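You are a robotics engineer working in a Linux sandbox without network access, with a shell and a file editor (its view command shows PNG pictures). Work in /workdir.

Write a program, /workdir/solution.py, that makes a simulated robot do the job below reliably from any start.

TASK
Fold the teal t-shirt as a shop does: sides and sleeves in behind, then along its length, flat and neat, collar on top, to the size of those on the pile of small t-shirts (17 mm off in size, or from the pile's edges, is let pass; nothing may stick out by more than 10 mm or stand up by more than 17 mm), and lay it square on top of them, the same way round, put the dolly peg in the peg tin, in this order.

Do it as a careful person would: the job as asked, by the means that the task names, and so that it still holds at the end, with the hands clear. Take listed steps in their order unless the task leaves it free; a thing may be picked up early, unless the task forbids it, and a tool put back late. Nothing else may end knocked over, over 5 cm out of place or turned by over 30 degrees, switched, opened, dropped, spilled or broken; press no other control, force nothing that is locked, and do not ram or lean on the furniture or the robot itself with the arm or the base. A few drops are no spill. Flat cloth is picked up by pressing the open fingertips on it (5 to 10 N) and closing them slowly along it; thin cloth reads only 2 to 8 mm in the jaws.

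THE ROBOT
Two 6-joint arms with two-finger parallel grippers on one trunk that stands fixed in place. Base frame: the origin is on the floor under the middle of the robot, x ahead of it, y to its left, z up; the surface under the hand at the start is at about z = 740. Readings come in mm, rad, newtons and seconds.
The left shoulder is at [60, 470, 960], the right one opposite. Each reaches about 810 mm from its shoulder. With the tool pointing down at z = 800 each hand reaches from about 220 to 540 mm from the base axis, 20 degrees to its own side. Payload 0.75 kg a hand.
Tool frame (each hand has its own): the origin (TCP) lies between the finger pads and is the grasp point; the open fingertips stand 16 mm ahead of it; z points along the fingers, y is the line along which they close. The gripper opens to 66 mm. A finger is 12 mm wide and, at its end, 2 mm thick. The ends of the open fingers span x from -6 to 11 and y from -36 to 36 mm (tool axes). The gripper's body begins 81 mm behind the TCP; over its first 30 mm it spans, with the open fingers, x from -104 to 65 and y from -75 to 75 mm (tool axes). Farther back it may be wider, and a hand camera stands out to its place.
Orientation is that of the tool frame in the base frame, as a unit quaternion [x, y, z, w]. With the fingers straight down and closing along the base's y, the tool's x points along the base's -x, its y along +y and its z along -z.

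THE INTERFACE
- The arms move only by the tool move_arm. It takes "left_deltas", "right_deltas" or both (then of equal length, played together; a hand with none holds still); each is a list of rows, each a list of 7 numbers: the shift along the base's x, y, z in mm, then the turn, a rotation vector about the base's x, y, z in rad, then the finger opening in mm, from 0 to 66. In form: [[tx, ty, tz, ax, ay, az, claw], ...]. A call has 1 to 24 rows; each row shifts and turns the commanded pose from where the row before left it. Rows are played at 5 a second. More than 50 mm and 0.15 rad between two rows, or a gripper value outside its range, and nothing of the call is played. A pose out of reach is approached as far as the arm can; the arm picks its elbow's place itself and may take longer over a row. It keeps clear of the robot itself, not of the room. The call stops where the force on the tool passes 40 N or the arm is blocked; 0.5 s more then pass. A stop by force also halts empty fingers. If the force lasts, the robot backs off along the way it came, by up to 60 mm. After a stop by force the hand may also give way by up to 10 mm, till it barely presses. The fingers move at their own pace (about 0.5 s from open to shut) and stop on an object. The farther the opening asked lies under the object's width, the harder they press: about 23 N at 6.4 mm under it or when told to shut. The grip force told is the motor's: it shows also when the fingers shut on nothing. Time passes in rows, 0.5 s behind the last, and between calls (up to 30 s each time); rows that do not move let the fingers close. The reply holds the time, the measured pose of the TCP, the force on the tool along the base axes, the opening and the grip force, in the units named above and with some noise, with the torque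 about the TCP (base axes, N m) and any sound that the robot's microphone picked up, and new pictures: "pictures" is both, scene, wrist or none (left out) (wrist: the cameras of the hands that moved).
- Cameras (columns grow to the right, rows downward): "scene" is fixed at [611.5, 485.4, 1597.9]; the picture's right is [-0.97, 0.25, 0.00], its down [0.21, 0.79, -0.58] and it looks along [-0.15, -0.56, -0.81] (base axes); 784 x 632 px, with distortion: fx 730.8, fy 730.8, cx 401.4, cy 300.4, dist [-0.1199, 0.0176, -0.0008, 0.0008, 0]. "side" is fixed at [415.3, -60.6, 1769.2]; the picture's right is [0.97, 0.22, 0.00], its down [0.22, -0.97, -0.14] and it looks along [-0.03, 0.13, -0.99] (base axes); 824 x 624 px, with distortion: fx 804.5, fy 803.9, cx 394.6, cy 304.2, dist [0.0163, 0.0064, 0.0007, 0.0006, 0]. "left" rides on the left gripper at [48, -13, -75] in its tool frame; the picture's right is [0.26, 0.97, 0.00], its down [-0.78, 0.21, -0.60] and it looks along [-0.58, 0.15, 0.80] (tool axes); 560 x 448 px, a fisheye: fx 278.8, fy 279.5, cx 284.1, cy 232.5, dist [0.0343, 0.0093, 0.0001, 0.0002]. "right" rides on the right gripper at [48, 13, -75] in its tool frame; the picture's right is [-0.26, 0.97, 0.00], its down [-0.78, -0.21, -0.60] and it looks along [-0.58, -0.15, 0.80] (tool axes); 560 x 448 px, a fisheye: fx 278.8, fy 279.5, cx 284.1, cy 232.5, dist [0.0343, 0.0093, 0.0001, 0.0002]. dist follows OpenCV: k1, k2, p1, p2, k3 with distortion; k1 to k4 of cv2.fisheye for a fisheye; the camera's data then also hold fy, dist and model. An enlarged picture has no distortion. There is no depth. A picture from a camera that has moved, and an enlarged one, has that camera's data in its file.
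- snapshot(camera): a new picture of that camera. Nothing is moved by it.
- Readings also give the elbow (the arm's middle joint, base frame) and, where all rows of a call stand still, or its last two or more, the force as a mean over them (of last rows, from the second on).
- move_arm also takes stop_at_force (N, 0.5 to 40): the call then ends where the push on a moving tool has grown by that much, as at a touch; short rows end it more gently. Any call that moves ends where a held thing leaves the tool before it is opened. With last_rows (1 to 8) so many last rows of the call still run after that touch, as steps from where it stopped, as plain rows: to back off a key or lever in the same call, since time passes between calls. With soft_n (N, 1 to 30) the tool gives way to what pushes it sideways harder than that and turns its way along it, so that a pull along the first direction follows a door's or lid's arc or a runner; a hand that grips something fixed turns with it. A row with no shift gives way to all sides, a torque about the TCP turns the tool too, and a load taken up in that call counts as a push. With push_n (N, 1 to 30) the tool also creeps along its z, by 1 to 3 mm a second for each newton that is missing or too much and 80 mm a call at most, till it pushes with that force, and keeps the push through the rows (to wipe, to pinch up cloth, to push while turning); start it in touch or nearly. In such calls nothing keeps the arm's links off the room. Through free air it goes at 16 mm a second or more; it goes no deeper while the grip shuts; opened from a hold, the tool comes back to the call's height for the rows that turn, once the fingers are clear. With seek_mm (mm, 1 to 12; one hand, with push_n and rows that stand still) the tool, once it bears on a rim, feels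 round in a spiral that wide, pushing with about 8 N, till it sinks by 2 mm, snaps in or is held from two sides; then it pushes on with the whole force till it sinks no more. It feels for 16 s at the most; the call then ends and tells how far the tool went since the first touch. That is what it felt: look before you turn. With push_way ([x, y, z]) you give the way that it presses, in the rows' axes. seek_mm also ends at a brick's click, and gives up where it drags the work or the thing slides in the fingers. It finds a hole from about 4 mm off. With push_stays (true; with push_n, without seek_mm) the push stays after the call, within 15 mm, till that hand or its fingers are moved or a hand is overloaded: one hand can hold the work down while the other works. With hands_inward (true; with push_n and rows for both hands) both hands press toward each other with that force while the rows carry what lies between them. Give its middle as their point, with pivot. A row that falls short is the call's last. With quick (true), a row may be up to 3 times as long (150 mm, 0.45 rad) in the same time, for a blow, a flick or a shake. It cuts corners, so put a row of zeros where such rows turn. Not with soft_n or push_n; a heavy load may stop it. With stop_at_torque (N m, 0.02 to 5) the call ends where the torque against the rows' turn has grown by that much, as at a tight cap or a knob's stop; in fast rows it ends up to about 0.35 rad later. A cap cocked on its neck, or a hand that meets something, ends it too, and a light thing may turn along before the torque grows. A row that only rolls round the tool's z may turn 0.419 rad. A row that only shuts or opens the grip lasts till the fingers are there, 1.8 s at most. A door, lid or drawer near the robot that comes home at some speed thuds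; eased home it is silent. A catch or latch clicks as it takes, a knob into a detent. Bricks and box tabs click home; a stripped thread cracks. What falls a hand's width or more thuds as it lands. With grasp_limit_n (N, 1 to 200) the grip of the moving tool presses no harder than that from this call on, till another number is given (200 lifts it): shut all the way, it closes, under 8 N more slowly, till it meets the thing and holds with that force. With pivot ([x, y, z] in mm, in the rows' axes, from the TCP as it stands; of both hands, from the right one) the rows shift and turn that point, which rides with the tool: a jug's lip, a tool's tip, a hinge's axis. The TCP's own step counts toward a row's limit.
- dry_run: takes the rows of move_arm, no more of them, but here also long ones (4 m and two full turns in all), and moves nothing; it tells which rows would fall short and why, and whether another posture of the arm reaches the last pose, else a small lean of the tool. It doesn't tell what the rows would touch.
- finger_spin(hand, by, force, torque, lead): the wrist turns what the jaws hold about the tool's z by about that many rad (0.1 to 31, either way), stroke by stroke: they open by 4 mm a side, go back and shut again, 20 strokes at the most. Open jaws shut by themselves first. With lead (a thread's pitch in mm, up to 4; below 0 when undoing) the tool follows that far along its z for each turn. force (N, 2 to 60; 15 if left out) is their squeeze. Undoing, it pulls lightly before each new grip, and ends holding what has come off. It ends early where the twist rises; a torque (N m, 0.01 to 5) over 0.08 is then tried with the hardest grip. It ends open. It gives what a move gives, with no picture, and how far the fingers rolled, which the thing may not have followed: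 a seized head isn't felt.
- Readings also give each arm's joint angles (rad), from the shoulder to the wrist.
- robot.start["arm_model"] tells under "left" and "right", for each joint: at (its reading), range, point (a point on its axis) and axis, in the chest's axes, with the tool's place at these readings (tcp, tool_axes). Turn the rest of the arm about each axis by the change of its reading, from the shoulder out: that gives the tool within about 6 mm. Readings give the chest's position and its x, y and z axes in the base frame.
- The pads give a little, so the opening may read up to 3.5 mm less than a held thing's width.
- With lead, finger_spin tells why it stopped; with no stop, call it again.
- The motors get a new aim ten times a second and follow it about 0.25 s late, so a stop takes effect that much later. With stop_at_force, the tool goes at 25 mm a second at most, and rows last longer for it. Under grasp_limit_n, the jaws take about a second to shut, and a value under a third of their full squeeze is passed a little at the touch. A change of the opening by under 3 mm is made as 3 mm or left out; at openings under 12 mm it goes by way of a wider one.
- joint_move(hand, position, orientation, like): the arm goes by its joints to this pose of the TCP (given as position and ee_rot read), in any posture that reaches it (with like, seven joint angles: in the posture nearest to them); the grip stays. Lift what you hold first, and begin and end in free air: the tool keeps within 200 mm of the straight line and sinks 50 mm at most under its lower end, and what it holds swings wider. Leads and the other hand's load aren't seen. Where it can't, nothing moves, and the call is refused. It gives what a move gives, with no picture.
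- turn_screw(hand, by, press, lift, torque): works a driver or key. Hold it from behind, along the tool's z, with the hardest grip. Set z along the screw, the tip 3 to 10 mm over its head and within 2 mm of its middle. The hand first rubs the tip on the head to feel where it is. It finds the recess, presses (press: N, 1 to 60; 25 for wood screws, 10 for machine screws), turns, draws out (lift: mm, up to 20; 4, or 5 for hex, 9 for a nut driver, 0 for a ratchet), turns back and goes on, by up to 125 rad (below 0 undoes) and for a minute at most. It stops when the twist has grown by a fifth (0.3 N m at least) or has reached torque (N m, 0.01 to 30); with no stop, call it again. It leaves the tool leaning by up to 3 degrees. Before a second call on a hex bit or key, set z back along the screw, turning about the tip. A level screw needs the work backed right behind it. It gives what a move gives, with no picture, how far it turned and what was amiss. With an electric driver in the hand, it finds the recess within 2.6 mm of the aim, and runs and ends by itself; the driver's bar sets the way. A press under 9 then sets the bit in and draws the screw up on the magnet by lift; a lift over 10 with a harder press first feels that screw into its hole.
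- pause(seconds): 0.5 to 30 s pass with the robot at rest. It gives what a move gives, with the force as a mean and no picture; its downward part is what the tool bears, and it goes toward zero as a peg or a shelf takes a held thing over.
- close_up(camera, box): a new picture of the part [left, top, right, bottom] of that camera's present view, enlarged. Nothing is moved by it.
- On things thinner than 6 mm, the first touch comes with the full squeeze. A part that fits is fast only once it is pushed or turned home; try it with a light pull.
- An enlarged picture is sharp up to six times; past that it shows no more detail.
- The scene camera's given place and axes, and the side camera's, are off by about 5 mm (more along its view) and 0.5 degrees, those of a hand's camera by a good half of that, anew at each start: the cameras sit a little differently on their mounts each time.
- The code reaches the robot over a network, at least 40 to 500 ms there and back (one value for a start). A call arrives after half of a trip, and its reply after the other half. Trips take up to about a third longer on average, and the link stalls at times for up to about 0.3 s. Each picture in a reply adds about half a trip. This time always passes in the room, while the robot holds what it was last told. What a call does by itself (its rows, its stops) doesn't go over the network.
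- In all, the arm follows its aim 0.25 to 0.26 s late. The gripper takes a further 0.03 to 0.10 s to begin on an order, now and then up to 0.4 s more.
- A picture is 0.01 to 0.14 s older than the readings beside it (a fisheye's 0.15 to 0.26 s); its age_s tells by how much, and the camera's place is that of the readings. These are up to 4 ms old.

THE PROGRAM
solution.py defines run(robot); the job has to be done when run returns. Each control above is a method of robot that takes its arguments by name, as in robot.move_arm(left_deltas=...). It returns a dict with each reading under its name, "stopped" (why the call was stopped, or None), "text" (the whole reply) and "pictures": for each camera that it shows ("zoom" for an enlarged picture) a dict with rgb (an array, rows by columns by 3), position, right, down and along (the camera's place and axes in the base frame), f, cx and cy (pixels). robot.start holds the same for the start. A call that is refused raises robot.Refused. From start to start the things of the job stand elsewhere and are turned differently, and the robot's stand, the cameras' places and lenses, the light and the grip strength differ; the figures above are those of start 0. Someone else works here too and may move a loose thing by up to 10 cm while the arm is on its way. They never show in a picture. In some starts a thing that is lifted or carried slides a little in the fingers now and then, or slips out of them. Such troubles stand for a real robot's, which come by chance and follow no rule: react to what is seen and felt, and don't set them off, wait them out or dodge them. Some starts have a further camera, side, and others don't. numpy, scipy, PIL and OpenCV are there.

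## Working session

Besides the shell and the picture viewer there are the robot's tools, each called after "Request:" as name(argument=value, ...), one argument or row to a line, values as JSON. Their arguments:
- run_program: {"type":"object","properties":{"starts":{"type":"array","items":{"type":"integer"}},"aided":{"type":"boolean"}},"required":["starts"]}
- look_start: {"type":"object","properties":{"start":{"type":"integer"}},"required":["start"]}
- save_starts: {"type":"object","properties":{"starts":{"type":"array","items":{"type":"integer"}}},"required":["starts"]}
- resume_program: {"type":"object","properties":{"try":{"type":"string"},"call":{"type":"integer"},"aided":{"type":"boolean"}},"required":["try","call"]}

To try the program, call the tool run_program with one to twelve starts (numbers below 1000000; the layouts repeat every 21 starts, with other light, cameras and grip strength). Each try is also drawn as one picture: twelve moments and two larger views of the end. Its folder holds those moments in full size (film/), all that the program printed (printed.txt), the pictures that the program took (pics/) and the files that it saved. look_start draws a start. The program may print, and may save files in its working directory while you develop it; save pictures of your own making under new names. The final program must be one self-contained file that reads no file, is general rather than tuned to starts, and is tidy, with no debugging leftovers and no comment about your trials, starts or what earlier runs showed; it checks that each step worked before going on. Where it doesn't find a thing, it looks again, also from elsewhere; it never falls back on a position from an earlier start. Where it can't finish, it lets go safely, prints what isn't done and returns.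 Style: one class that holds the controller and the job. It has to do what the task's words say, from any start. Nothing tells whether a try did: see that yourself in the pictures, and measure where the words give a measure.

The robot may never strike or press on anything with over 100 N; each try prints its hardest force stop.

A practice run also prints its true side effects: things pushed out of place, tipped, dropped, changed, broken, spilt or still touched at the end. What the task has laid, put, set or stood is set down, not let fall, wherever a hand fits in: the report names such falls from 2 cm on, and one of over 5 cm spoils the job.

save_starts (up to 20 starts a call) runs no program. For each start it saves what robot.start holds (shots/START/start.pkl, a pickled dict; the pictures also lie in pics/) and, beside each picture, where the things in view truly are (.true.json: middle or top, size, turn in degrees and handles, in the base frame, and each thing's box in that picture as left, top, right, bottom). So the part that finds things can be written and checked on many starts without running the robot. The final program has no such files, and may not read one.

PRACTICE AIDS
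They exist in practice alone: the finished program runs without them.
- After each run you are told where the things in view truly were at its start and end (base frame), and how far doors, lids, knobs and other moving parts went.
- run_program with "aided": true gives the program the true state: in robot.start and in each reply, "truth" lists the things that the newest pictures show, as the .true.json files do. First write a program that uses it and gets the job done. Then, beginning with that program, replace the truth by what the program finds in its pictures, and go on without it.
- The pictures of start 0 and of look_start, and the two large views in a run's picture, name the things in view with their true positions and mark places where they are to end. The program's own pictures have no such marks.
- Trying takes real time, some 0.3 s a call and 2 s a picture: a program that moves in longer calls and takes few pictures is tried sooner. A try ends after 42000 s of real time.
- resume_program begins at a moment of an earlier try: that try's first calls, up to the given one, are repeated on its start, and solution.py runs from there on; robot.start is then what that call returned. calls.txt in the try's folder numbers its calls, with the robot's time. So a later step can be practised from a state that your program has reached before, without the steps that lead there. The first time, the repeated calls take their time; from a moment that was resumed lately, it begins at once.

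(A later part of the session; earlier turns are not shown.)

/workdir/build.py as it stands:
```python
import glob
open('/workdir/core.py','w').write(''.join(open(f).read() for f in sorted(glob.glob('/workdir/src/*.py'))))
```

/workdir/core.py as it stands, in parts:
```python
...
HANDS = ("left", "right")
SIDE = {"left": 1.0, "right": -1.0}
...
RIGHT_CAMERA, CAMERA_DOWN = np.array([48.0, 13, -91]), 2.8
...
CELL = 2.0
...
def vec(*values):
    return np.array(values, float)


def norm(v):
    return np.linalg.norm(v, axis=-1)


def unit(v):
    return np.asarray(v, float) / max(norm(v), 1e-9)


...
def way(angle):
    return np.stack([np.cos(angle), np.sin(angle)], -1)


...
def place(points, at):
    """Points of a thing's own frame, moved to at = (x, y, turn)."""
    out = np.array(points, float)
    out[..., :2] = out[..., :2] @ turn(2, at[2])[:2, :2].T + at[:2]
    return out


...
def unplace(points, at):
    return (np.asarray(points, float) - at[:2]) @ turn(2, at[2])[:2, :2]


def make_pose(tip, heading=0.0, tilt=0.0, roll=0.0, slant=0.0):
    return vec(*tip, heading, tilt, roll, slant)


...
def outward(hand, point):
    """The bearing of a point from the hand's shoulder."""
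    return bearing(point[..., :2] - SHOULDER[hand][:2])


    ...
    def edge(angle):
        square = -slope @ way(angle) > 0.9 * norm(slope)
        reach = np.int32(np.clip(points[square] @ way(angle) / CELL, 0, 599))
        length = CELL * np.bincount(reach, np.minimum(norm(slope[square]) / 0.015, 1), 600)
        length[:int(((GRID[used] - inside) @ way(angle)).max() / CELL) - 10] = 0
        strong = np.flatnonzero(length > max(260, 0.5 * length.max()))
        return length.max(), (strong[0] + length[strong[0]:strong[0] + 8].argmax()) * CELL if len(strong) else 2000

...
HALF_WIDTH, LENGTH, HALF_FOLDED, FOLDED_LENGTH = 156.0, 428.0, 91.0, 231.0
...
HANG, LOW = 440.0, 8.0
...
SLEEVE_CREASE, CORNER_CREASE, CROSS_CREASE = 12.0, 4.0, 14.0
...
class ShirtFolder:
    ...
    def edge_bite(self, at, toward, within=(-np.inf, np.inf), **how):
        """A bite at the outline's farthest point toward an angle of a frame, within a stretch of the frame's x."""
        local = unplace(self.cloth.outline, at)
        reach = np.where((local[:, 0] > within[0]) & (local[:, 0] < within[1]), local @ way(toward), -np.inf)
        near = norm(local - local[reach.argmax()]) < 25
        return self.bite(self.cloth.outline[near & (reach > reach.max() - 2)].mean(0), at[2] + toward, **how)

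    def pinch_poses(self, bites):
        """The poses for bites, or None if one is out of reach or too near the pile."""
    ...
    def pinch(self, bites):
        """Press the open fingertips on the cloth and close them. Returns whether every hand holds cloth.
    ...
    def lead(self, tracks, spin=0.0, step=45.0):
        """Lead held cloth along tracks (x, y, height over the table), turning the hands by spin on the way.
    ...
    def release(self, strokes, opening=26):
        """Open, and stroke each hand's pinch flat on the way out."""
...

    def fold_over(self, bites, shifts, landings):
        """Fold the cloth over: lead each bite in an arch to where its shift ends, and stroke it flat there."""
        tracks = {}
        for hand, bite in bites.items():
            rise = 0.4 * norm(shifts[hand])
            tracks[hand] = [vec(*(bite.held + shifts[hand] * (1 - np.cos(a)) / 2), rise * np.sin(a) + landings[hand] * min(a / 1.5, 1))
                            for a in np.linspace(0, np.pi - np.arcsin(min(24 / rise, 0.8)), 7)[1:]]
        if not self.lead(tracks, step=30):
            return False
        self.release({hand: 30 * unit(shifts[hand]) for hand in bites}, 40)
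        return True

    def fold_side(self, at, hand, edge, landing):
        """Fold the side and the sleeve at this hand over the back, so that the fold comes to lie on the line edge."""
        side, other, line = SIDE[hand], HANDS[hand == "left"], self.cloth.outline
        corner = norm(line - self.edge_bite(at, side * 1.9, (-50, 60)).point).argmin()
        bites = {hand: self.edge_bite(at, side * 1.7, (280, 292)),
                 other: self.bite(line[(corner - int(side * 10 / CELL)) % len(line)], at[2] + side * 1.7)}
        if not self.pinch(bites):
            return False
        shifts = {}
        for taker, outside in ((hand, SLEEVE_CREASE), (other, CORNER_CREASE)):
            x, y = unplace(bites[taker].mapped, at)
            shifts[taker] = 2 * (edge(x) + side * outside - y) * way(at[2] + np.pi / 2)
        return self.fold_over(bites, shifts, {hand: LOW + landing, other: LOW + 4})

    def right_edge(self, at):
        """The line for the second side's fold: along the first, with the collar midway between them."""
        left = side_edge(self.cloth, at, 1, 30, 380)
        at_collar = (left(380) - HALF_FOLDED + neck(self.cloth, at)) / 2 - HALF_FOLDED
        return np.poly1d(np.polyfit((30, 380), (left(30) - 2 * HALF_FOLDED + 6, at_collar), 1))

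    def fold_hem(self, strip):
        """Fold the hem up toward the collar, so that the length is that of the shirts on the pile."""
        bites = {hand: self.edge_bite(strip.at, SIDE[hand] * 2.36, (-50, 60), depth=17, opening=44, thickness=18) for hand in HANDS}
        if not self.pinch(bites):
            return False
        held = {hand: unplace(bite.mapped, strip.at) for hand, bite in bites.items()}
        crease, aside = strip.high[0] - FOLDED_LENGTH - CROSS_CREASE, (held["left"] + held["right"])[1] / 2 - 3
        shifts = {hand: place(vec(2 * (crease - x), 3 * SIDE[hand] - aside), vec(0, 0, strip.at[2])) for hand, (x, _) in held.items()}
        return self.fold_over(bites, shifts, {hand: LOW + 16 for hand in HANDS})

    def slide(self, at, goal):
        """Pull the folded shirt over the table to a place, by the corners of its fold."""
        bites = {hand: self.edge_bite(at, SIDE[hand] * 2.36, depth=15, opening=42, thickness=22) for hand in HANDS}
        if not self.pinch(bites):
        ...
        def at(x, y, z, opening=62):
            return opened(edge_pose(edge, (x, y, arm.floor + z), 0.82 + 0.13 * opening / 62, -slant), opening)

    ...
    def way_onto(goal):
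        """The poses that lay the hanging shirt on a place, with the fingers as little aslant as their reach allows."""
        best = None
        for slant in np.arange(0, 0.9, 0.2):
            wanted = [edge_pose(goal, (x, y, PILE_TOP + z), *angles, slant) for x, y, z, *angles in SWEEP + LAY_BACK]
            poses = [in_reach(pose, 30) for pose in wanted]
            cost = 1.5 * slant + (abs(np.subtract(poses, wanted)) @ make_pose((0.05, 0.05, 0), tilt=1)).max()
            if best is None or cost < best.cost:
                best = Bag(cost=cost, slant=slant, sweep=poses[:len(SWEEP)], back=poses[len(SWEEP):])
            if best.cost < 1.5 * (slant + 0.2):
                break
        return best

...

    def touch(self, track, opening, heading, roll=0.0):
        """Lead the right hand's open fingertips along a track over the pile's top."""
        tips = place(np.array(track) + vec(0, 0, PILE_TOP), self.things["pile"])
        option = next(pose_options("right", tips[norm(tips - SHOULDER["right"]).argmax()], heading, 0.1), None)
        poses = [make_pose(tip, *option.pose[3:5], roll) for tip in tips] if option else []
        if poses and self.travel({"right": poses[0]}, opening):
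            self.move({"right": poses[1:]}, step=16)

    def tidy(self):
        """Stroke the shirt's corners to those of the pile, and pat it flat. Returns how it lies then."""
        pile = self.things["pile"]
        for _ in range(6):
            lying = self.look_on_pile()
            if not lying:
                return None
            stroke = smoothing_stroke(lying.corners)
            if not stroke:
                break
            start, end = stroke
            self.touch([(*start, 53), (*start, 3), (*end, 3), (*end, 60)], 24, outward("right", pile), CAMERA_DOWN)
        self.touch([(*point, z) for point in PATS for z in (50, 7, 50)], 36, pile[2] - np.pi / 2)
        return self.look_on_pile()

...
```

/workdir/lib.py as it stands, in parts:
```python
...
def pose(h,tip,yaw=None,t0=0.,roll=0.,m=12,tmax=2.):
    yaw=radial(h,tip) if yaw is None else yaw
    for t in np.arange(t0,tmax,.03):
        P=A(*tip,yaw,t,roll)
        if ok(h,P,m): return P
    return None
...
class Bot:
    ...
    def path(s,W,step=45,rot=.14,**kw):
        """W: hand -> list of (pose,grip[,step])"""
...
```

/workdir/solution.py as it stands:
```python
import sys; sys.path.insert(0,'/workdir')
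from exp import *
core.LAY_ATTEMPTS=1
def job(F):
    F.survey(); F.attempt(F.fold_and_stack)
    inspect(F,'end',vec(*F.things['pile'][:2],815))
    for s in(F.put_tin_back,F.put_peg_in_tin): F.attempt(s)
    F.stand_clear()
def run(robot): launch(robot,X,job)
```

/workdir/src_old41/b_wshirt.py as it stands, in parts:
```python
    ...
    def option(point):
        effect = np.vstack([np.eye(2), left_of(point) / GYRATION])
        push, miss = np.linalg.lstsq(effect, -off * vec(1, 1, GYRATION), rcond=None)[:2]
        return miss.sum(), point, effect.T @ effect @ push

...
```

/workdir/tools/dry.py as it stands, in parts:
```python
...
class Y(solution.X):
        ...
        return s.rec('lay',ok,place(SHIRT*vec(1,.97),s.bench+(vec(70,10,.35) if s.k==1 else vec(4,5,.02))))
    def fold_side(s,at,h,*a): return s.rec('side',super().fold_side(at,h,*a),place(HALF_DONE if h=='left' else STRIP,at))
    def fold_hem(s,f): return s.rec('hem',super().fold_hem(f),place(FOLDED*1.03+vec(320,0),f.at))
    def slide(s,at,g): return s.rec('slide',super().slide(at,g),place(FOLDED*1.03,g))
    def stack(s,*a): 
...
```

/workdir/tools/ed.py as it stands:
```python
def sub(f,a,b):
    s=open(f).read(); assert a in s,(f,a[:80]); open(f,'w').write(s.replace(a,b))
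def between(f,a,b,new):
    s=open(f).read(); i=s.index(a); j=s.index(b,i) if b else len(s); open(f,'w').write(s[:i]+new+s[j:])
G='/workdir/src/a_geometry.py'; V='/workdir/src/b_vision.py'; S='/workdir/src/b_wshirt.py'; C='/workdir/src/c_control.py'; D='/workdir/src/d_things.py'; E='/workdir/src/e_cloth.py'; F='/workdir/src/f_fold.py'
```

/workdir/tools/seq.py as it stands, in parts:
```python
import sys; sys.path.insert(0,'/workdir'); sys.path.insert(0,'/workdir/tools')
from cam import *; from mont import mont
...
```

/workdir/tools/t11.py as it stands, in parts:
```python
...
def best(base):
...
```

```bash
cd /workdir && cat > /tmp/e.py <<'EOF'
import sys; sys.path.insert(0,'/workdir/tools')
from ed import *
sub(F,'for slant in np.arange(0, 0.9, 0.2):','for slant in (0, 0.2, 0.35, 0.5):')
sub(F,'''            if best.cost < 1.5 * (slant + 0.2):
                break
''','''            if best.cost < 1.5 * (slant + 0.15):
                break
''')
between(F,'    def fold_side','    def right_edge','''    def fold_side(self, at, hand, edge, landing):
        """Fold the side and the sleeve at this hand over the back, so that the fold comes to lie on the line edge.

        The other hand takes the hem's corner; where it does not reach, this hand folds one after the other.
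        """
        side, other, line = SIDE[hand], HANDS[hand == "left"], self.cloth.outline
        index = norm(line - self.edge_bite(at, side * 1.9, (-50, 60)).point).argmin() - int(side * 10 / CELL)
        sleeve = self.edge_bite(at, side * 1.7, (280, 292), crease=SLEEVE_CREASE, landing=LOW + landing)
        corner = self.bite(line[index % len(line)], at[2] + side * 1.7, crease=CORNER_CREASE, landing=LOW + 4)
        together = {hand: sleeve, other: corner}
        for bites in [together] if self.pinch_poses(together) else [{hand: corner}, {hand: sleeve}]:
            if not self.pinch(bites):
                return False
            for bite in bites.values():
                x, y = unplace(bite.mapped, at)
                bite.shift = 2 * (edge(x) + side * bite.crease - y) * way(at[2] + np.pi / 2)
            if not self.fold_over(bites):
                return False
        return True

''')
between(F,'    def fold_over','    def fold_side','''    def fold_over(self, bites):
        """Fold the cloth over: lead each bite in an arch to where its shift ends, and stroke it flat at its landing height."""
        tracks = {}
        for hand, bite in bites.items():
            rise = 0.4 * norm(bite.shift)
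            tracks[hand] = [vec(*(bite.held + bite.shift * (1 - np.cos(a)) / 2), rise * np.sin(a) + bite.landing * min(a / 1.5, 1))
                            for a in np.linspace(0, np.pi - np.arcsin(min(24 / rise, 0.8)), 7)[1:]]
        if not self.lead(tracks, step=30):
            return False
        self.release({hand: 30 * unit(bite.shift) for hand, bite in bites.items()}, 40)
        return True

''')
between(F,'    def fold_hem','    def slide','''    def fold_hem(self, strip):
        """Fold the hem up toward the collar, so that the length is that of the shirts on the pile."""
        bites = {hand: self.edge_bite(strip.at, SIDE[hand] * 2.36, (-50, 60), depth=17, opening=44, thickness=18, landing=LOW + 16)
                 for hand in HANDS}
        if not self.pinch(bites):
            return False
        held = {hand: unplace(bite.mapped, strip.at) for hand, bite in bites.items()}
        crease, aside = strip.high[0] - FOLDED_LENGTH - CROSS_CREASE, (held["left"] + held["right"])[1] / 2 - 3
        for hand, bite in bites.items():
            bite.shift = place(vec(2 * (crease - held[hand][0]), 3 * SIDE[hand] - aside), vec(0, 0, strip.at[2]))
        return self.fold_over(bites)

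''')
sub(F,'def touch(self, track, opening, heading, roll=0.0):','def touch(self, track, opening, heading):')
sub(F,'make_pose(tip, *option.pose[3:5], roll)','make_pose(tip, *option.pose[3:5])')
sub(F,'outward("right", pile), CAMERA_DOWN)\n        self.touch','outward("right", pile))\n        self.touch')
EOF
python /tmp/e.py && python build.py && python tools/dry.py 2>&1 | cut -c1-220
```

```text
0 2s lay@51 lay@83 side@104 side@120 hem@154 slide@169 stack slant 0.0 [-0.2 -0.2 -0.4 -0.9 -1.2 -1.2 -1.2] -1.25@208 end 343
1 3s drag@51 lay@83 lay@114 side@135 side@152 hem@186 slide@201 stack slant 0.0 [-0.2 -0.2 -0.4 -0.9 -1.2 -1.2 -1.2] -1.25@242 end 387
JOINT right [ 638.6 -154.   814.9] [ 0.6 -0.5  1.2 -1.6  0.2  1.8] [ 0.5 -0.5  1.1 -0.7  0.2  0.8]
2 3s drag@47 lay@78 lay@110 side@131 side@151 hem@185 slide@200 stack slant 0.0 [-0.2 -0.2 -0.4 -0.9 -1.2 -1.2 -1.2] -1.25@242 end 388
JOINT left [603.  221.3 811.9] [-0.4 -0.7  1.5 -1.8  0.2  2. ] [-0.4 -0.7  1.4 -0.7  0.2  0.9]
3 6s drag@59 lay@91 lay@123 side@144 side@160 hem@194 slide@209 stack slant 0.0 [-0.3 -0.4 -0.4 -0.9 -1.2 -1.2 -1.2] -1.25@249 end 387
4 2s lay@62 lay@93 side@115 side@131 hem@165 slide@180 stack slant 0.0 [-0.2 -0.2 -0.4 -0.9 -1.2 -1.2 -1.2] -1.25@220 end 361
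5 2s lay@54 lay@85 side@107 side@123 hem@157 slide@172 stack slant 0.0 [-0.2 -0.2 -0.4 -0.9 -1.2 -1.2 -1.2] -1.25@212 end 352
6 2s lay@50 lay@82 side@103 side@119 hem@153 slide@169 stack slant 0.0 [-0.2 -0.2 -0.4 -0.9 -1.1 -0.8 -0.8] -0.65@208 end 343
JOINT left [512.   80.4 896.3] [-0.7 -0.3  0.2 -0.1  1.7 -1.9] [-0.7 -0.2  0.  -0.   1.8 -2. ]
7 2s lay@58 lay@89 side@110 side@126 hem@161 slide@177 stack slant 0.0 [-0.2 -0.2 -0.4 -0.9 -1.2 -1.2 -1.2] -1.25@218 end 361
8 2s lay@50 lay@82 side@103 side@119 hem@153 slide@168 stack slant 0.0 [-0.2 -0.3 -0.4 -0.9 -1.2 -1.2 -1.2] -1.25@208 end 347
9 2s drag@43 lay@75 lay@106 side@127 side@148 hem@182 slide@197 stack slant 0.2 [-0.2 -0.2 -0.4 -0.9 -1.2 -1.2 -1.2] -1.01@237 end 377
10 2s lay@54 lay@86 side@107 side@123 hem@157 slide@172 stack slant 0.0 [-0.2 -0.2 -0.4 -0.9 -1.2 -1.2 -1.2] -1.25@213 end 353
JOINT left [731.6 291.6 814.3] [-0.3 -0.5  1.1  1.6  0.3 -1.7] [-0.3 -0.4  0.9  0.6  0.4 -0.8]
11 2s lay@54 lay@86 side@107 side@127 hem@161 slide@176 stack slant 0.0 [-0.2 -0.2 -0.4 -0.9 -1.2 -1.2 -1.2] -1.25@217 end 356
12 2s lay@56 lay@88 side@109 side@129 hem@163 slide@178 stack slant 0.0 [-0.2 -0.2 -0.4 -0.9 -1.2 -1.2 -1.2] -1.25@218 end 362
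JOINT right [582.7  55.6 843.2] [ 0.8 -0.3  0.6 -0.3  0.3  0.4] [ 0.8 -0.3  0.8 -1.6  0.2  1.7]
JOINT right [634.3  12.  868.3] [ 0.7 -0.3  0.7  1.6  0.2 -1.7] [ 0.7 -0.3  0.6  0.4  0.3 -0.4]
JOINT right [498.2  13.1 795.3] [ 0.8 -0.5  1.2  1.8  0.2 -0.5] [ 0.8 -0.5  1.1  0.9  0.2  0.5]
13 6s drag@59 lay@82 lay@113 side@142 side@159 hem@194 slide@209 stack slant 0.5 [-0.9 -1.  -0.9 -0.9 -1.2 -1.1 -1.1] -1.13@247 end 334
14 2s drag@51 lay@82 lay@114 side@135 side@155 hem@189 slide@204 stack slant 0.0 [-0.2 -0.2 -0.4 -0.9 -1.2 -1.2 -1.2] -1.25@244 end 384
15 2s lay@55 lay@87 side@108 side@124 hem@158 slide@173 stack slant 0.0 [-0.2 -0.2 -0.4 -0.9 -1.2 -1.2 -1.2] -1.25@213 end 355
JOINT right [ 652.1 -167.7  807.4] [ 0.5 -0.5  1.1  0.6  0.2 -0.7] [ 0.4 -0.5  1.2  1.8  0.2 -1.9]
16 4s drag@53 lay@84 lay@116 side@137 side@157 hem@191 slide@206 stack slant 0.0 [-0.2 -0.2 -0.4 -0.9 -1.2 -1.2 -1.2] -1.25@247 end 393
17 2s drag@45 lay@75 lay@107 side@128 side@144 hem@178 slide@193 stack slant 0.0 [-0.4 -0.6 -0.5 -0.9 -1.2 -1.2 -1.2] -1.25@233 end 372
JOINT left [578.5 223.5 829. ] [-0.4 -0.8  1.6 -2.   0.2  2.2] [-0.4 -0.8  1.5 -0.9  0.1  1.1]
JOINT left [590.9 242.6 803.8] [-0.4 -0.7  1.5 -0.3  0.1  0.4] [-0.4 -0.7  1.5  0.5  0.1 -0.5]
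JOINT left [602.3 256.8 800.3] [-0.4 -0.7  1.4  0.8  0.2 -1. ] [-0.5 -0.7  1.5  1.8  0.2 -2. ]
JOINT left [609.  252.9 836.2] [-0.4 -0.7  1.5  1.9  0.2 -2.1] [-0.4 -0.8  1.4  0.8  0.2 -1. ]
JOINT left [584.4 240.  829. ] [-0.4 -0.8  1.5  0.4  0.1 -0.4] [-0.4 -0.8  1.5 -0.5  0.1  0.6]
JOINT left [565.  228.  814.8] [-0.4 -0.8  1.5 -1.   0.2  1.2] [-0.4 -0.8  1.6 -1.9  0.2  2.1]
18 2s lay@58 lay@90 side@111 side@127 hem@161 slide@177 stack slant 0.0 [-0.2 -0.2 -0.4 -0.9 -1.2 -1.2 -1.2] -1.25@217 end 361
JOINT left [573.7 180.4 889.2] [-0.5 -0.3  0.2 -0.   1.6  1. ] [-0.5 -0.2  0.  -0.   1.8  1. ]
19 2s lay@55 lay@87 side@108 side@124 hem@159 slide@174 stack slant 0.0 [-0.2 -0.2 -0.4 -0.9 -1.2 -1.2 -1.2] -1.25@213 end 352
JOINT right [ 594.3 -134.1  815.3] [ 0.6 -0.6  1.3 -1.6  0.2  1.7] [ 0.6 -0.6  1.2 -0.4  0.3  0.6]
20 3s lay@53 lay@84 side@105 side@126 hem@160 slide@175 stack slant 0.0 [-0.2 -0.2 -0.4 -0.9 -1.2 -1.2 -1.2] -1.25@216 end 378
```

```bash
cd /workdir && sed -i 's/core.LAY_ATTEMPTS=1/core.LAY_ATTEMPTS=2/' solution.py && cat solution.py
```

```text
import sys; sys.path.insert(0,'/workdir')
from exp import *
core.LAY_ATTEMPTS=2
def job(F):
    F.survey(); F.attempt(F.fold_and_stack)
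    inspect(F,'end',vec(*F.things['pile'][:2],815))
    for s in(F.put_tin_back,F.put_peg_in_tin): F.attempt(s)
    F.stand_clear()
def run(robot): launch(robot,X,job)
```

Request:
run_program(
  starts=[126,127,130,131,133,134,137,138,139,140,141,143],
  aided=true,
)

```text
start 126: the program ran to its end; ended at 1542 s after 682 calls; force stops 0; side effects: none; picture: runs/042_start126/film.png
truly, at the start (base frame, mm): teal t-shirt middle [537.0, -149.0, 766.0], its own corners (two of the hem, then the upper outer ends) [[555.0, -156.0, 741.0], [524.0, -97.0, 741.0], [503.0, -60.0, 745.0], [600.0, -225.0, 741.0]], the middle of its top edge [542.0, -34.0, 741.0], 24% lying open; dolly peg middle [365.0, -16.0, 747.0], turned -144.0 degrees; peg tin top [659.0, 114.0, 744.0], turned -96.0 degrees; peg tin middle [659.0, 114.0, 765.0], turned -96.0 degrees; folded orange t-shirt middle [521.0, -539.0, 792.0], turned -58.0 degrees; folded grey t-shirt middle [529.0, -539.0, 771.0], turned -57.0 degrees; folded yellow t-shirt middle [522.0, -538.0, 750.0], turned -60.0 degrees
truly, at the end (base frame, mm): teal t-shirt middle [502.0, 2.0, 744.0], its own corners (two of the hem, then the upper outer ends) [[291.0, -163.0, 755.0], [287.0, 128.0, 742.0], [604.0, 181.0, 741.0], [603.0, -172.0, 741.0]], the middle of its top edge [696.0, 15.0, 742.0], 91% lying open; dolly peg middle [645.0, 122.0, 755.0], turned -92.0 degrees; peg tin top [643.0, 123.0, 747.0], turned -92.0 degrees; folded orange t-shirt middle [522.0, -540.0, 792.0], turned -59.0 degrees; folded grey t-shirt middle [531.0, -540.0, 771.0], turned -58.0 degrees; folded yellow t-shirt middle [523.0, -539.0, 750.0], turned -61.0 degrees
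Not done (fold and stack): the t-shirt could not be spread out

start 127: the program ran to its end; ended at 1011 s after 409 calls; force stops 0; side effects: none; picture: runs/042_start127/film.png
truly, at the start (base frame, mm): teal t-shirt middle [397.0, -360.0, 766.0], its own corners (two of the hem, then the upper outer ends) [[414.0, -366.0, 741.0], [379.0, -309.0, 741.0], [357.0, -274.0, 745.0], [464.0, -432.0, 741.0]], the middle of its top edge [394.0, -245.0, 741.0], 24% lying open; dolly peg middle [321.0, -199.0, 747.0], turned -173.0 degrees; peg tin top [542.0, -46.0, 744.0], turned -109.0 degrees; peg tin middle [542.0, -46.0, 765.0], turned -109.0 degrees; folded orange t-shirt middle [374.0, -682.0, 792.0], turned -95.0 degrees; folded grey t-shirt middle [385.0, -688.0, 771.0], turned -94.0 degrees; folded yellow t-shirt middle [379.0, -684.0, 750.0], turned -96.0 degrees
truly, at the end (base frame, mm): teal t-shirt middle [370.0, -675.0, 815.0], its own corners (two of the hem, then the upper outer ends) [[423.0, -653.0, 815.0], [419.0, -727.0, 808.0], [415.0, -642.0, 807.0], [427.0, -619.0, 816.0]], the middle of its top edge [495.0, -686.0, 806.0], 27% lying open; dolly peg middle [540.0, -44.0, 751.0], turned -91.0 degrees; peg tin top [538.0, -45.0, 744.0], turned -107.0 degrees; folded orange t-shirt middle [375.0, -682.0, 792.0], turned -95.0 degrees; folded grey t-shirt middle [385.0, -688.0, 771.0], turned -94.0 degrees; folded yellow t-shirt middle [379.0, -684.0, 750.0], turned -96.0 degrees

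start 130: the program ran to its end; ended at 547 s after 249 calls; force stops 0; side effects: none; picture: runs/042_start130/film.png
truly, at the start (base frame, mm): teal t-shirt middle [440.0, -165.0, 766.0], its own corners (two of the hem, then the upper outer ends) [[458.0, -172.0, 741.0], [425.0, -114.0, 741.0], [403.0, -78.0, 745.0], [505.0, -240.0, 741.0]], the middle of its top edge [442.0, -50.0, 741.0], 24% lying open; dolly peg middle [240.0, 82.0, 747.0], turned -20.0 degrees; peg tin top [403.0, 161.0, 744.0], turned -61.0 degrees; peg tin middle [403.0, 161.0, 765.0], turned -61.0 degrees
truly, at the end (base frame, mm): teal t-shirt middle [448.0, -580.0, 816.0], its own corners (two of the hem, then the upper outer ends) [[529.0, -514.0, 812.0], [499.0, -565.0, 811.0], [453.0, -514.0, 803.0], [449.0, -543.0, 816.0]], the middle of its top edge [550.0, -543.0, 804.0], 25% lying open; dolly peg middle [402.0, 159.0, 751.0], turned -60.0 degrees; peg tin top [402.0, 160.0, 744.0], turned -60.0 degrees; folded orange t-shirt middle [462.0, -579.0, 792.0], turned -68.0 degrees; folded grey t-shirt middle [472.0, -580.0, 771.0], turned -67.0 degrees; folded yellow t-shirt middle [465.0, -576.0, 750.0], turned -69.0 degrees

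start 131: the program ran to its end; ended at 1481 s after 656 calls; force stops 0; side effects: none; picture: runs/042_start131/film.png
truly, at the start (base frame, mm): teal t-shirt middle [335.0, -170.0, 766.0], its own corners (two of the hem, then the upper outer ends) [[351.0, -182.0, 741.0], [334.0, -117.0, 741.0], [324.0, -76.0, 745.0], [378.0, -260.0, 741.0]], the middle of its top edge [368.0, -60.0, 741.0], 24% lying open; dolly peg middle [325.0, 33.0, 747.0], turned 161.0 degrees; peg tin top [470.0, 115.0, 744.0], turned -88.0 degrees; peg tin middle [470.0, 115.0, 765.0], turned -88.0 degrees
truly, at the end (base frame, mm): teal t-shirt middle [508.0, -667.0, 815.0], its own corners (two of the hem, then the upper outer ends) [[554.0, -584.0, 812.0], [546.0, -620.0, 812.0], [546.0, -567.0, 803.0], [542.0, -623.0, 820.0]], the middle of its top edge [627.0, -639.0, 804.0], 26% lying open; dolly peg middle [468.0, 113.0, 751.0], turned 92.0 degrees; peg tin top [469.0, 113.0, 744.0], turned -88.0 degrees; folded orange t-shirt middle [519.0, -666.0, 792.0], turned -69.0 degrees; folded grey t-shirt middle [529.0, -667.0, 771.0], turned -68.0 degrees

start 133: the program ran to its end; ended at 513 s after 253 calls; force stops 0; side effects: none; picture: runs/042_start133/film.png
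truly, at the start (base frame, mm): teal t-shirt middle [522.0, -88.0, 766.0], its own corners (two of the hem, then the upper outer ends) [[540.0, -91.0, 741.0], [495.0, -42.0, 741.0], [465.0, -12.0, 745.0], [602.0, -146.0, 741.0]], the middle of its top edge [496.0, 24.0, 741.0], 24% lying open; dolly peg middle [338.0, 143.0, 747.0], turned 146.0 degrees; peg tin top [586.0, 206.0, 744.0], turned -104.0 degrees; peg tin middle [586.0, 206.0, 765.0], turned -104.0 degrees
truly, at the end (base frame, mm): teal t-shirt middle [494.0, -628.0, 815.0], its own corners (two of the hem, then the upper outer ends) [[555.0, -567.0, 804.0], [531.0, -593.0, 807.0], [501.0, -537.0, 805.0], [484.0, -605.0, 823.0]], the middle of its top edge [612.0, -597.0, 804.0], 26% lying open; dolly peg middle [589.0, 211.0, 751.0], turned -103.0 degrees; peg tin top [586.0, 211.0, 744.0], turned -104.0 degrees; folded orange t-shirt middle [509.0, -619.0, 792.0], turned -68.0 degrees; folded grey t-shirt middle [519.0, -620.0, 771.0], turned -67.0 degrees; folded yellow t-shirt middle [512.0, -615.0, 750.0], turned -69.0 degrees

start 134: the program ran to its end; ended at 647 s after 256 calls; force stops 0; side effects: none; picture: runs/042_start134/film.png
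truly, at the start (base frame, mm): teal t-shirt middle [554.0, -114.0, 766.0], its own corners (two of the hem, then the upper outer ends) [[572.0, -119.0, 741.0], [533.0, -65.0, 741.0], [508.0, -31.0, 745.0], [626.0, -182.0, 741.0]], the middle of its top edge [543.0, 0.0, 741.0], 24% lying open; dolly peg middle [349.0, 39.0, 747.0], turned -44.0 degrees; peg tin top [552.0, 132.0, 744.0], turned -80.0 degrees; peg tin middle [552.0, 132.0, 765.0], turned -80.0 degrees
truly, at the end (base frame, mm): teal t-shirt middle [536.0, -675.0, 816.0], its own corners (two of the hem, then the upper outer ends) [[624.0, -651.0, 807.0], [605.0, -706.0, 809.0], [570.0, -620.0, 803.0], [568.0, -620.0, 825.0]], the middle of its top edge [648.0, -696.0, 804.0], 25% lying open; dolly peg middle [544.0, 136.0, 751.0], turned -78.0 degrees; peg tin top [547.0, 135.0, 744.0], turned -79.0 degrees; folded orange t-shirt middle [549.0, -680.0, 792.0], turned -94.0 degrees

start 137: the program ran to its end; ended at 589 s after 255 calls; force stops 0; side effects: none; picture: runs/042_start137/film.png
truly, at the start (base frame, mm): teal t-shirt middle [509.0, -184.0, 766.0], its own corners (two of the hem, then the upper outer ends) [[527.0, -191.0, 741.0], [493.0, -133.0, 741.0], [471.0, -97.0, 745.0], [575.0, -258.0, 741.0]], the middle of its top edge [508.0, -69.0, 741.0], 24% lying open; dolly peg middle [326.0, 35.0, 747.0], turned 125.0 degrees; peg tin top [488.0, 86.0, 744.0], turned -108.0 degrees; peg tin middle [488.0, 86.0, 765.0], turned -108.0 degrees
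truly, at the end (base frame, mm): teal t-shirt middle [480.0, -668.0, 815.0], its own corners (two of the hem, then the upper outer ends) [[563.0, -611.0, 806.0], [483.0, -661.0, 808.0], [527.0, -596.0, 803.0], [519.0, -642.0, 814.0]], the middle of its top edge [599.0, -673.0, 805.0], 27% lying open; dolly peg middle [487.0, 87.0, 751.0], turned 72.0 degrees; peg tin top [488.0, 86.0, 744.0], turned -109.0 degrees; folded orange t-shirt middle [492.0, -664.0, 792.0], turned -90.0 degrees; folded grey t-shirt middle [505.0, -665.0, 771.0], turned -89.0 degrees; folded yellow t-shirt middle [496.0, -661.0, 750.0], turned -91.0 degrees

start 138: the program ran to its end; ended at 567 s after 267 calls; force stops 0; side effects: none; picture: runs/042_start138/film.png
truly, at the start (base frame, mm): teal t-shirt middle [408.0, -40.0, 766.0], its own corners (two of the hem, then the upper outer ends) [[427.0, -41.0, 741.0], [379.0, 5.0, 741.0], [348.0, 33.0, 745.0], [492.0, -92.0, 741.0]], the middle of its top edge [376.0, 71.0, 741.0], 24% lying open; dolly peg middle [336.0, 236.0, 747.0], turned 1.0 degrees; peg tin top [575.0, 234.0, 744.0], turned -88.0 degrees; peg tin middle [575.0, 234.0, 765.0], turned -88.0 degrees
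truly, at the end (base frame, mm): teal t-shirt middle [510.0, -560.0, 816.0], its own corners (two of the hem, then the upper outer ends) [[564.0, -478.0, 806.0], [581.0, -598.0, 812.0], [544.0, -517.0, 803.0], [535.0, -509.0, 818.0]], the middle of its top edge [615.0, -522.0, 804.0], 27% lying open; dolly peg middle [576.0, 234.0, 751.0], turned -88.0 degrees; peg tin top [576.0, 235.0, 744.0], turned -87.0 degrees; folded orange t-shirt middle [520.0, -560.0, 792.0], turned -72.0 degrees; folded grey t-shirt middle [531.0, -559.0, 771.0], turned -71.0 degrees; folded yellow t-shirt middle [523.0, -554.0, 750.0], turned -74.0 degrees

start 139: the program ran to its end; ended at 1079 s after 570 calls; force stops 2, the hardest at 47 N; side effects: none; picture: runs/042_start139/film.png
truly, at the start (base frame, mm): teal t-shirt middle [513.0, 48.0, 766.0], its own corners (two of the hem, then the upper outer ends) [[530.0, 58.0, 741.0], [464.0, 67.0, 741.0], [422.0, 72.0, 745.0], [612.0, 54.0, 741.0]], the middle of its top edge [423.0, 119.0, 741.0], 24% lying open; dolly peg middle [243.0, 97.0, 747.0], turned -139.0 degrees; peg tin top [290.0, 256.0, 744.0], turned -64.0 degrees; peg tin middle [290.0, 256.0, 765.0], turned -64.0 degrees
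truly, at the end (base frame, mm): teal t-shirt middle [508.0, 62.0, 748.0], its own corners (two of the hem, then the upper outer ends) [[613.0, 260.0, 755.0], [709.0, 62.0, 742.0], [562.0, -100.0, 741.0], [367.0, 141.0, 757.0]], the middle of its top edge [347.0, -44.0, 744.0], 71% lying open; dolly peg middle [286.0, 264.0, 751.0], turned 115.0 degrees; peg tin top [293.0, 262.0, 744.0], turned -64.0 degrees; peg tin middle [293.0, 262.0, 765.0], turned -64.0 degrees
Not done (fold and stack): the t-shirt could not be spread out

start 140: the program ran to its end; ended at 573 s after 263 calls; force stops 0; side effects: none; picture: runs/042_start140/film.png
truly, at the start (base frame, mm): teal t-shirt middle [496.0, -243.0, 766.0], its own corners (two of the hem, then the upper outer ends) [[512.0, -253.0, 741.0], [491.0, -190.0, 741.0], [477.0, -150.0, 745.0], [545.0, -329.0, 741.0]], the middle of its top edge [519.0, -131.0, 741.0], 24% lying open; dolly peg middle [291.0, -88.0, 747.0], turned 136.0 degrees; peg tin top [467.0, 6.0, 744.0], turned -85.0 degrees; peg tin middle [467.0, 6.0, 765.0], turned -85.0 degrees
truly, at the end (base frame, mm): teal t-shirt middle [424.0, -633.0, 815.0], its own corners (two of the hem, then the upper outer ends) [[499.0, -593.0, 807.0], [493.0, -623.0, 808.0], [470.0, -562.0, 803.0], [459.0, -617.0, 818.0]], the middle of its top edge [540.0, -627.0, 807.0], 26% lying open; dolly peg middle [468.0, 5.0, 751.0], turned -96.0 degrees; peg tin top [466.0, 5.0, 744.0], turned -96.0 degrees; folded orange t-shirt middle [435.0, -634.0, 792.0], turned -84.0 degrees; folded grey t-shirt middle [447.0, -630.0, 771.0], turned -83.0 degrees; folded yellow t-shirt middle [440.0, -627.0, 750.0], turned -85.0 degrees

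start 141: the program ran to its end; ended at 591 s after 252 calls; force stops 0; side effects: none; picture: runs/042_start141/film.png
truly, at the start (base frame, mm): teal t-shirt middle [408.0, -176.0, 766.0], its own corners (two of the hem, then the upper outer ends) [[425.0, -183.0, 741.0], [396.0, -124.0, 741.0], [376.0, -86.0, 745.0], [469.0, -254.0, 741.0]], the middle of its top edge [416.0, -61.0, 741.0], 24% lying open; dolly peg middle [274.0, 101.0, 747.0], turned 9.0 degrees; peg tin top [558.0, 151.0, 744.0], turned -59.0 degrees; peg tin middle [558.0, 151.0, 765.0], turned -59.0 degrees
truly, at the end (base frame, mm): teal t-shirt middle [456.0, -590.0, 813.0], its own corners (two of the hem, then the upper outer ends) [[511.0, -517.0, 810.0], [503.0, -568.0, 808.0], [535.0, -508.0, 803.0], [510.0, -625.0, 817.0]], the middle of its top edge [569.0, -552.0, 806.0], 28% lying open; dolly peg middle [559.0, 151.0, 751.0], turned 123.0 degrees; peg tin top [559.0, 153.0, 744.0], turned -58.0 degrees; folded orange t-shirt middle [460.0, -587.0, 792.0], turned -73.0 degrees; folded grey t-shirt middle [470.0, -586.0, 771.0], turned -72.0 degrees; folded yellow t-shirt middle [463.0, -580.0, 750.0], turned -74.0 degrees

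start 143: the program ran to its end; ended at 556 s after 260 calls; force stops 0; side effects: none; picture: runs/042_start143/film.png
truly, at the start (base frame, mm): teal t-shirt middle [543.0, -212.0, 766.0], its own corners (two of the hem, then the upper outer ends) [[561.0, -217.0, 741.0], [521.0, -164.0, 741.0], [495.0, -130.0, 745.0], [617.0, -278.0, 741.0]], the middle of its top edge [529.0, -98.0, 741.0], 24% lying open; dolly peg middle [365.0, 105.0, 747.0], turned -67.0 degrees; peg tin top [549.0, 50.0, 744.0], turned -90.0 degrees; peg tin middle [549.0, 50.0, 765.0], turned -90.0 degrees
truly, at the end (base frame, mm): teal t-shirt middle [602.0, -597.0, 814.0], its own corners (two of the hem, then the upper outer ends) [[658.0, -526.0, 808.0], [663.0, -629.0, 810.0], [629.0, -532.0, 805.0], [600.0, -539.0, 820.0]], the middle of its top edge [711.0, -549.0, 805.0], 29% lying open; dolly peg middle [553.0, 39.0, 751.0], turned -90.0 degrees; peg tin top [550.0, 44.0, 744.0], turned -90.0 degrees
```

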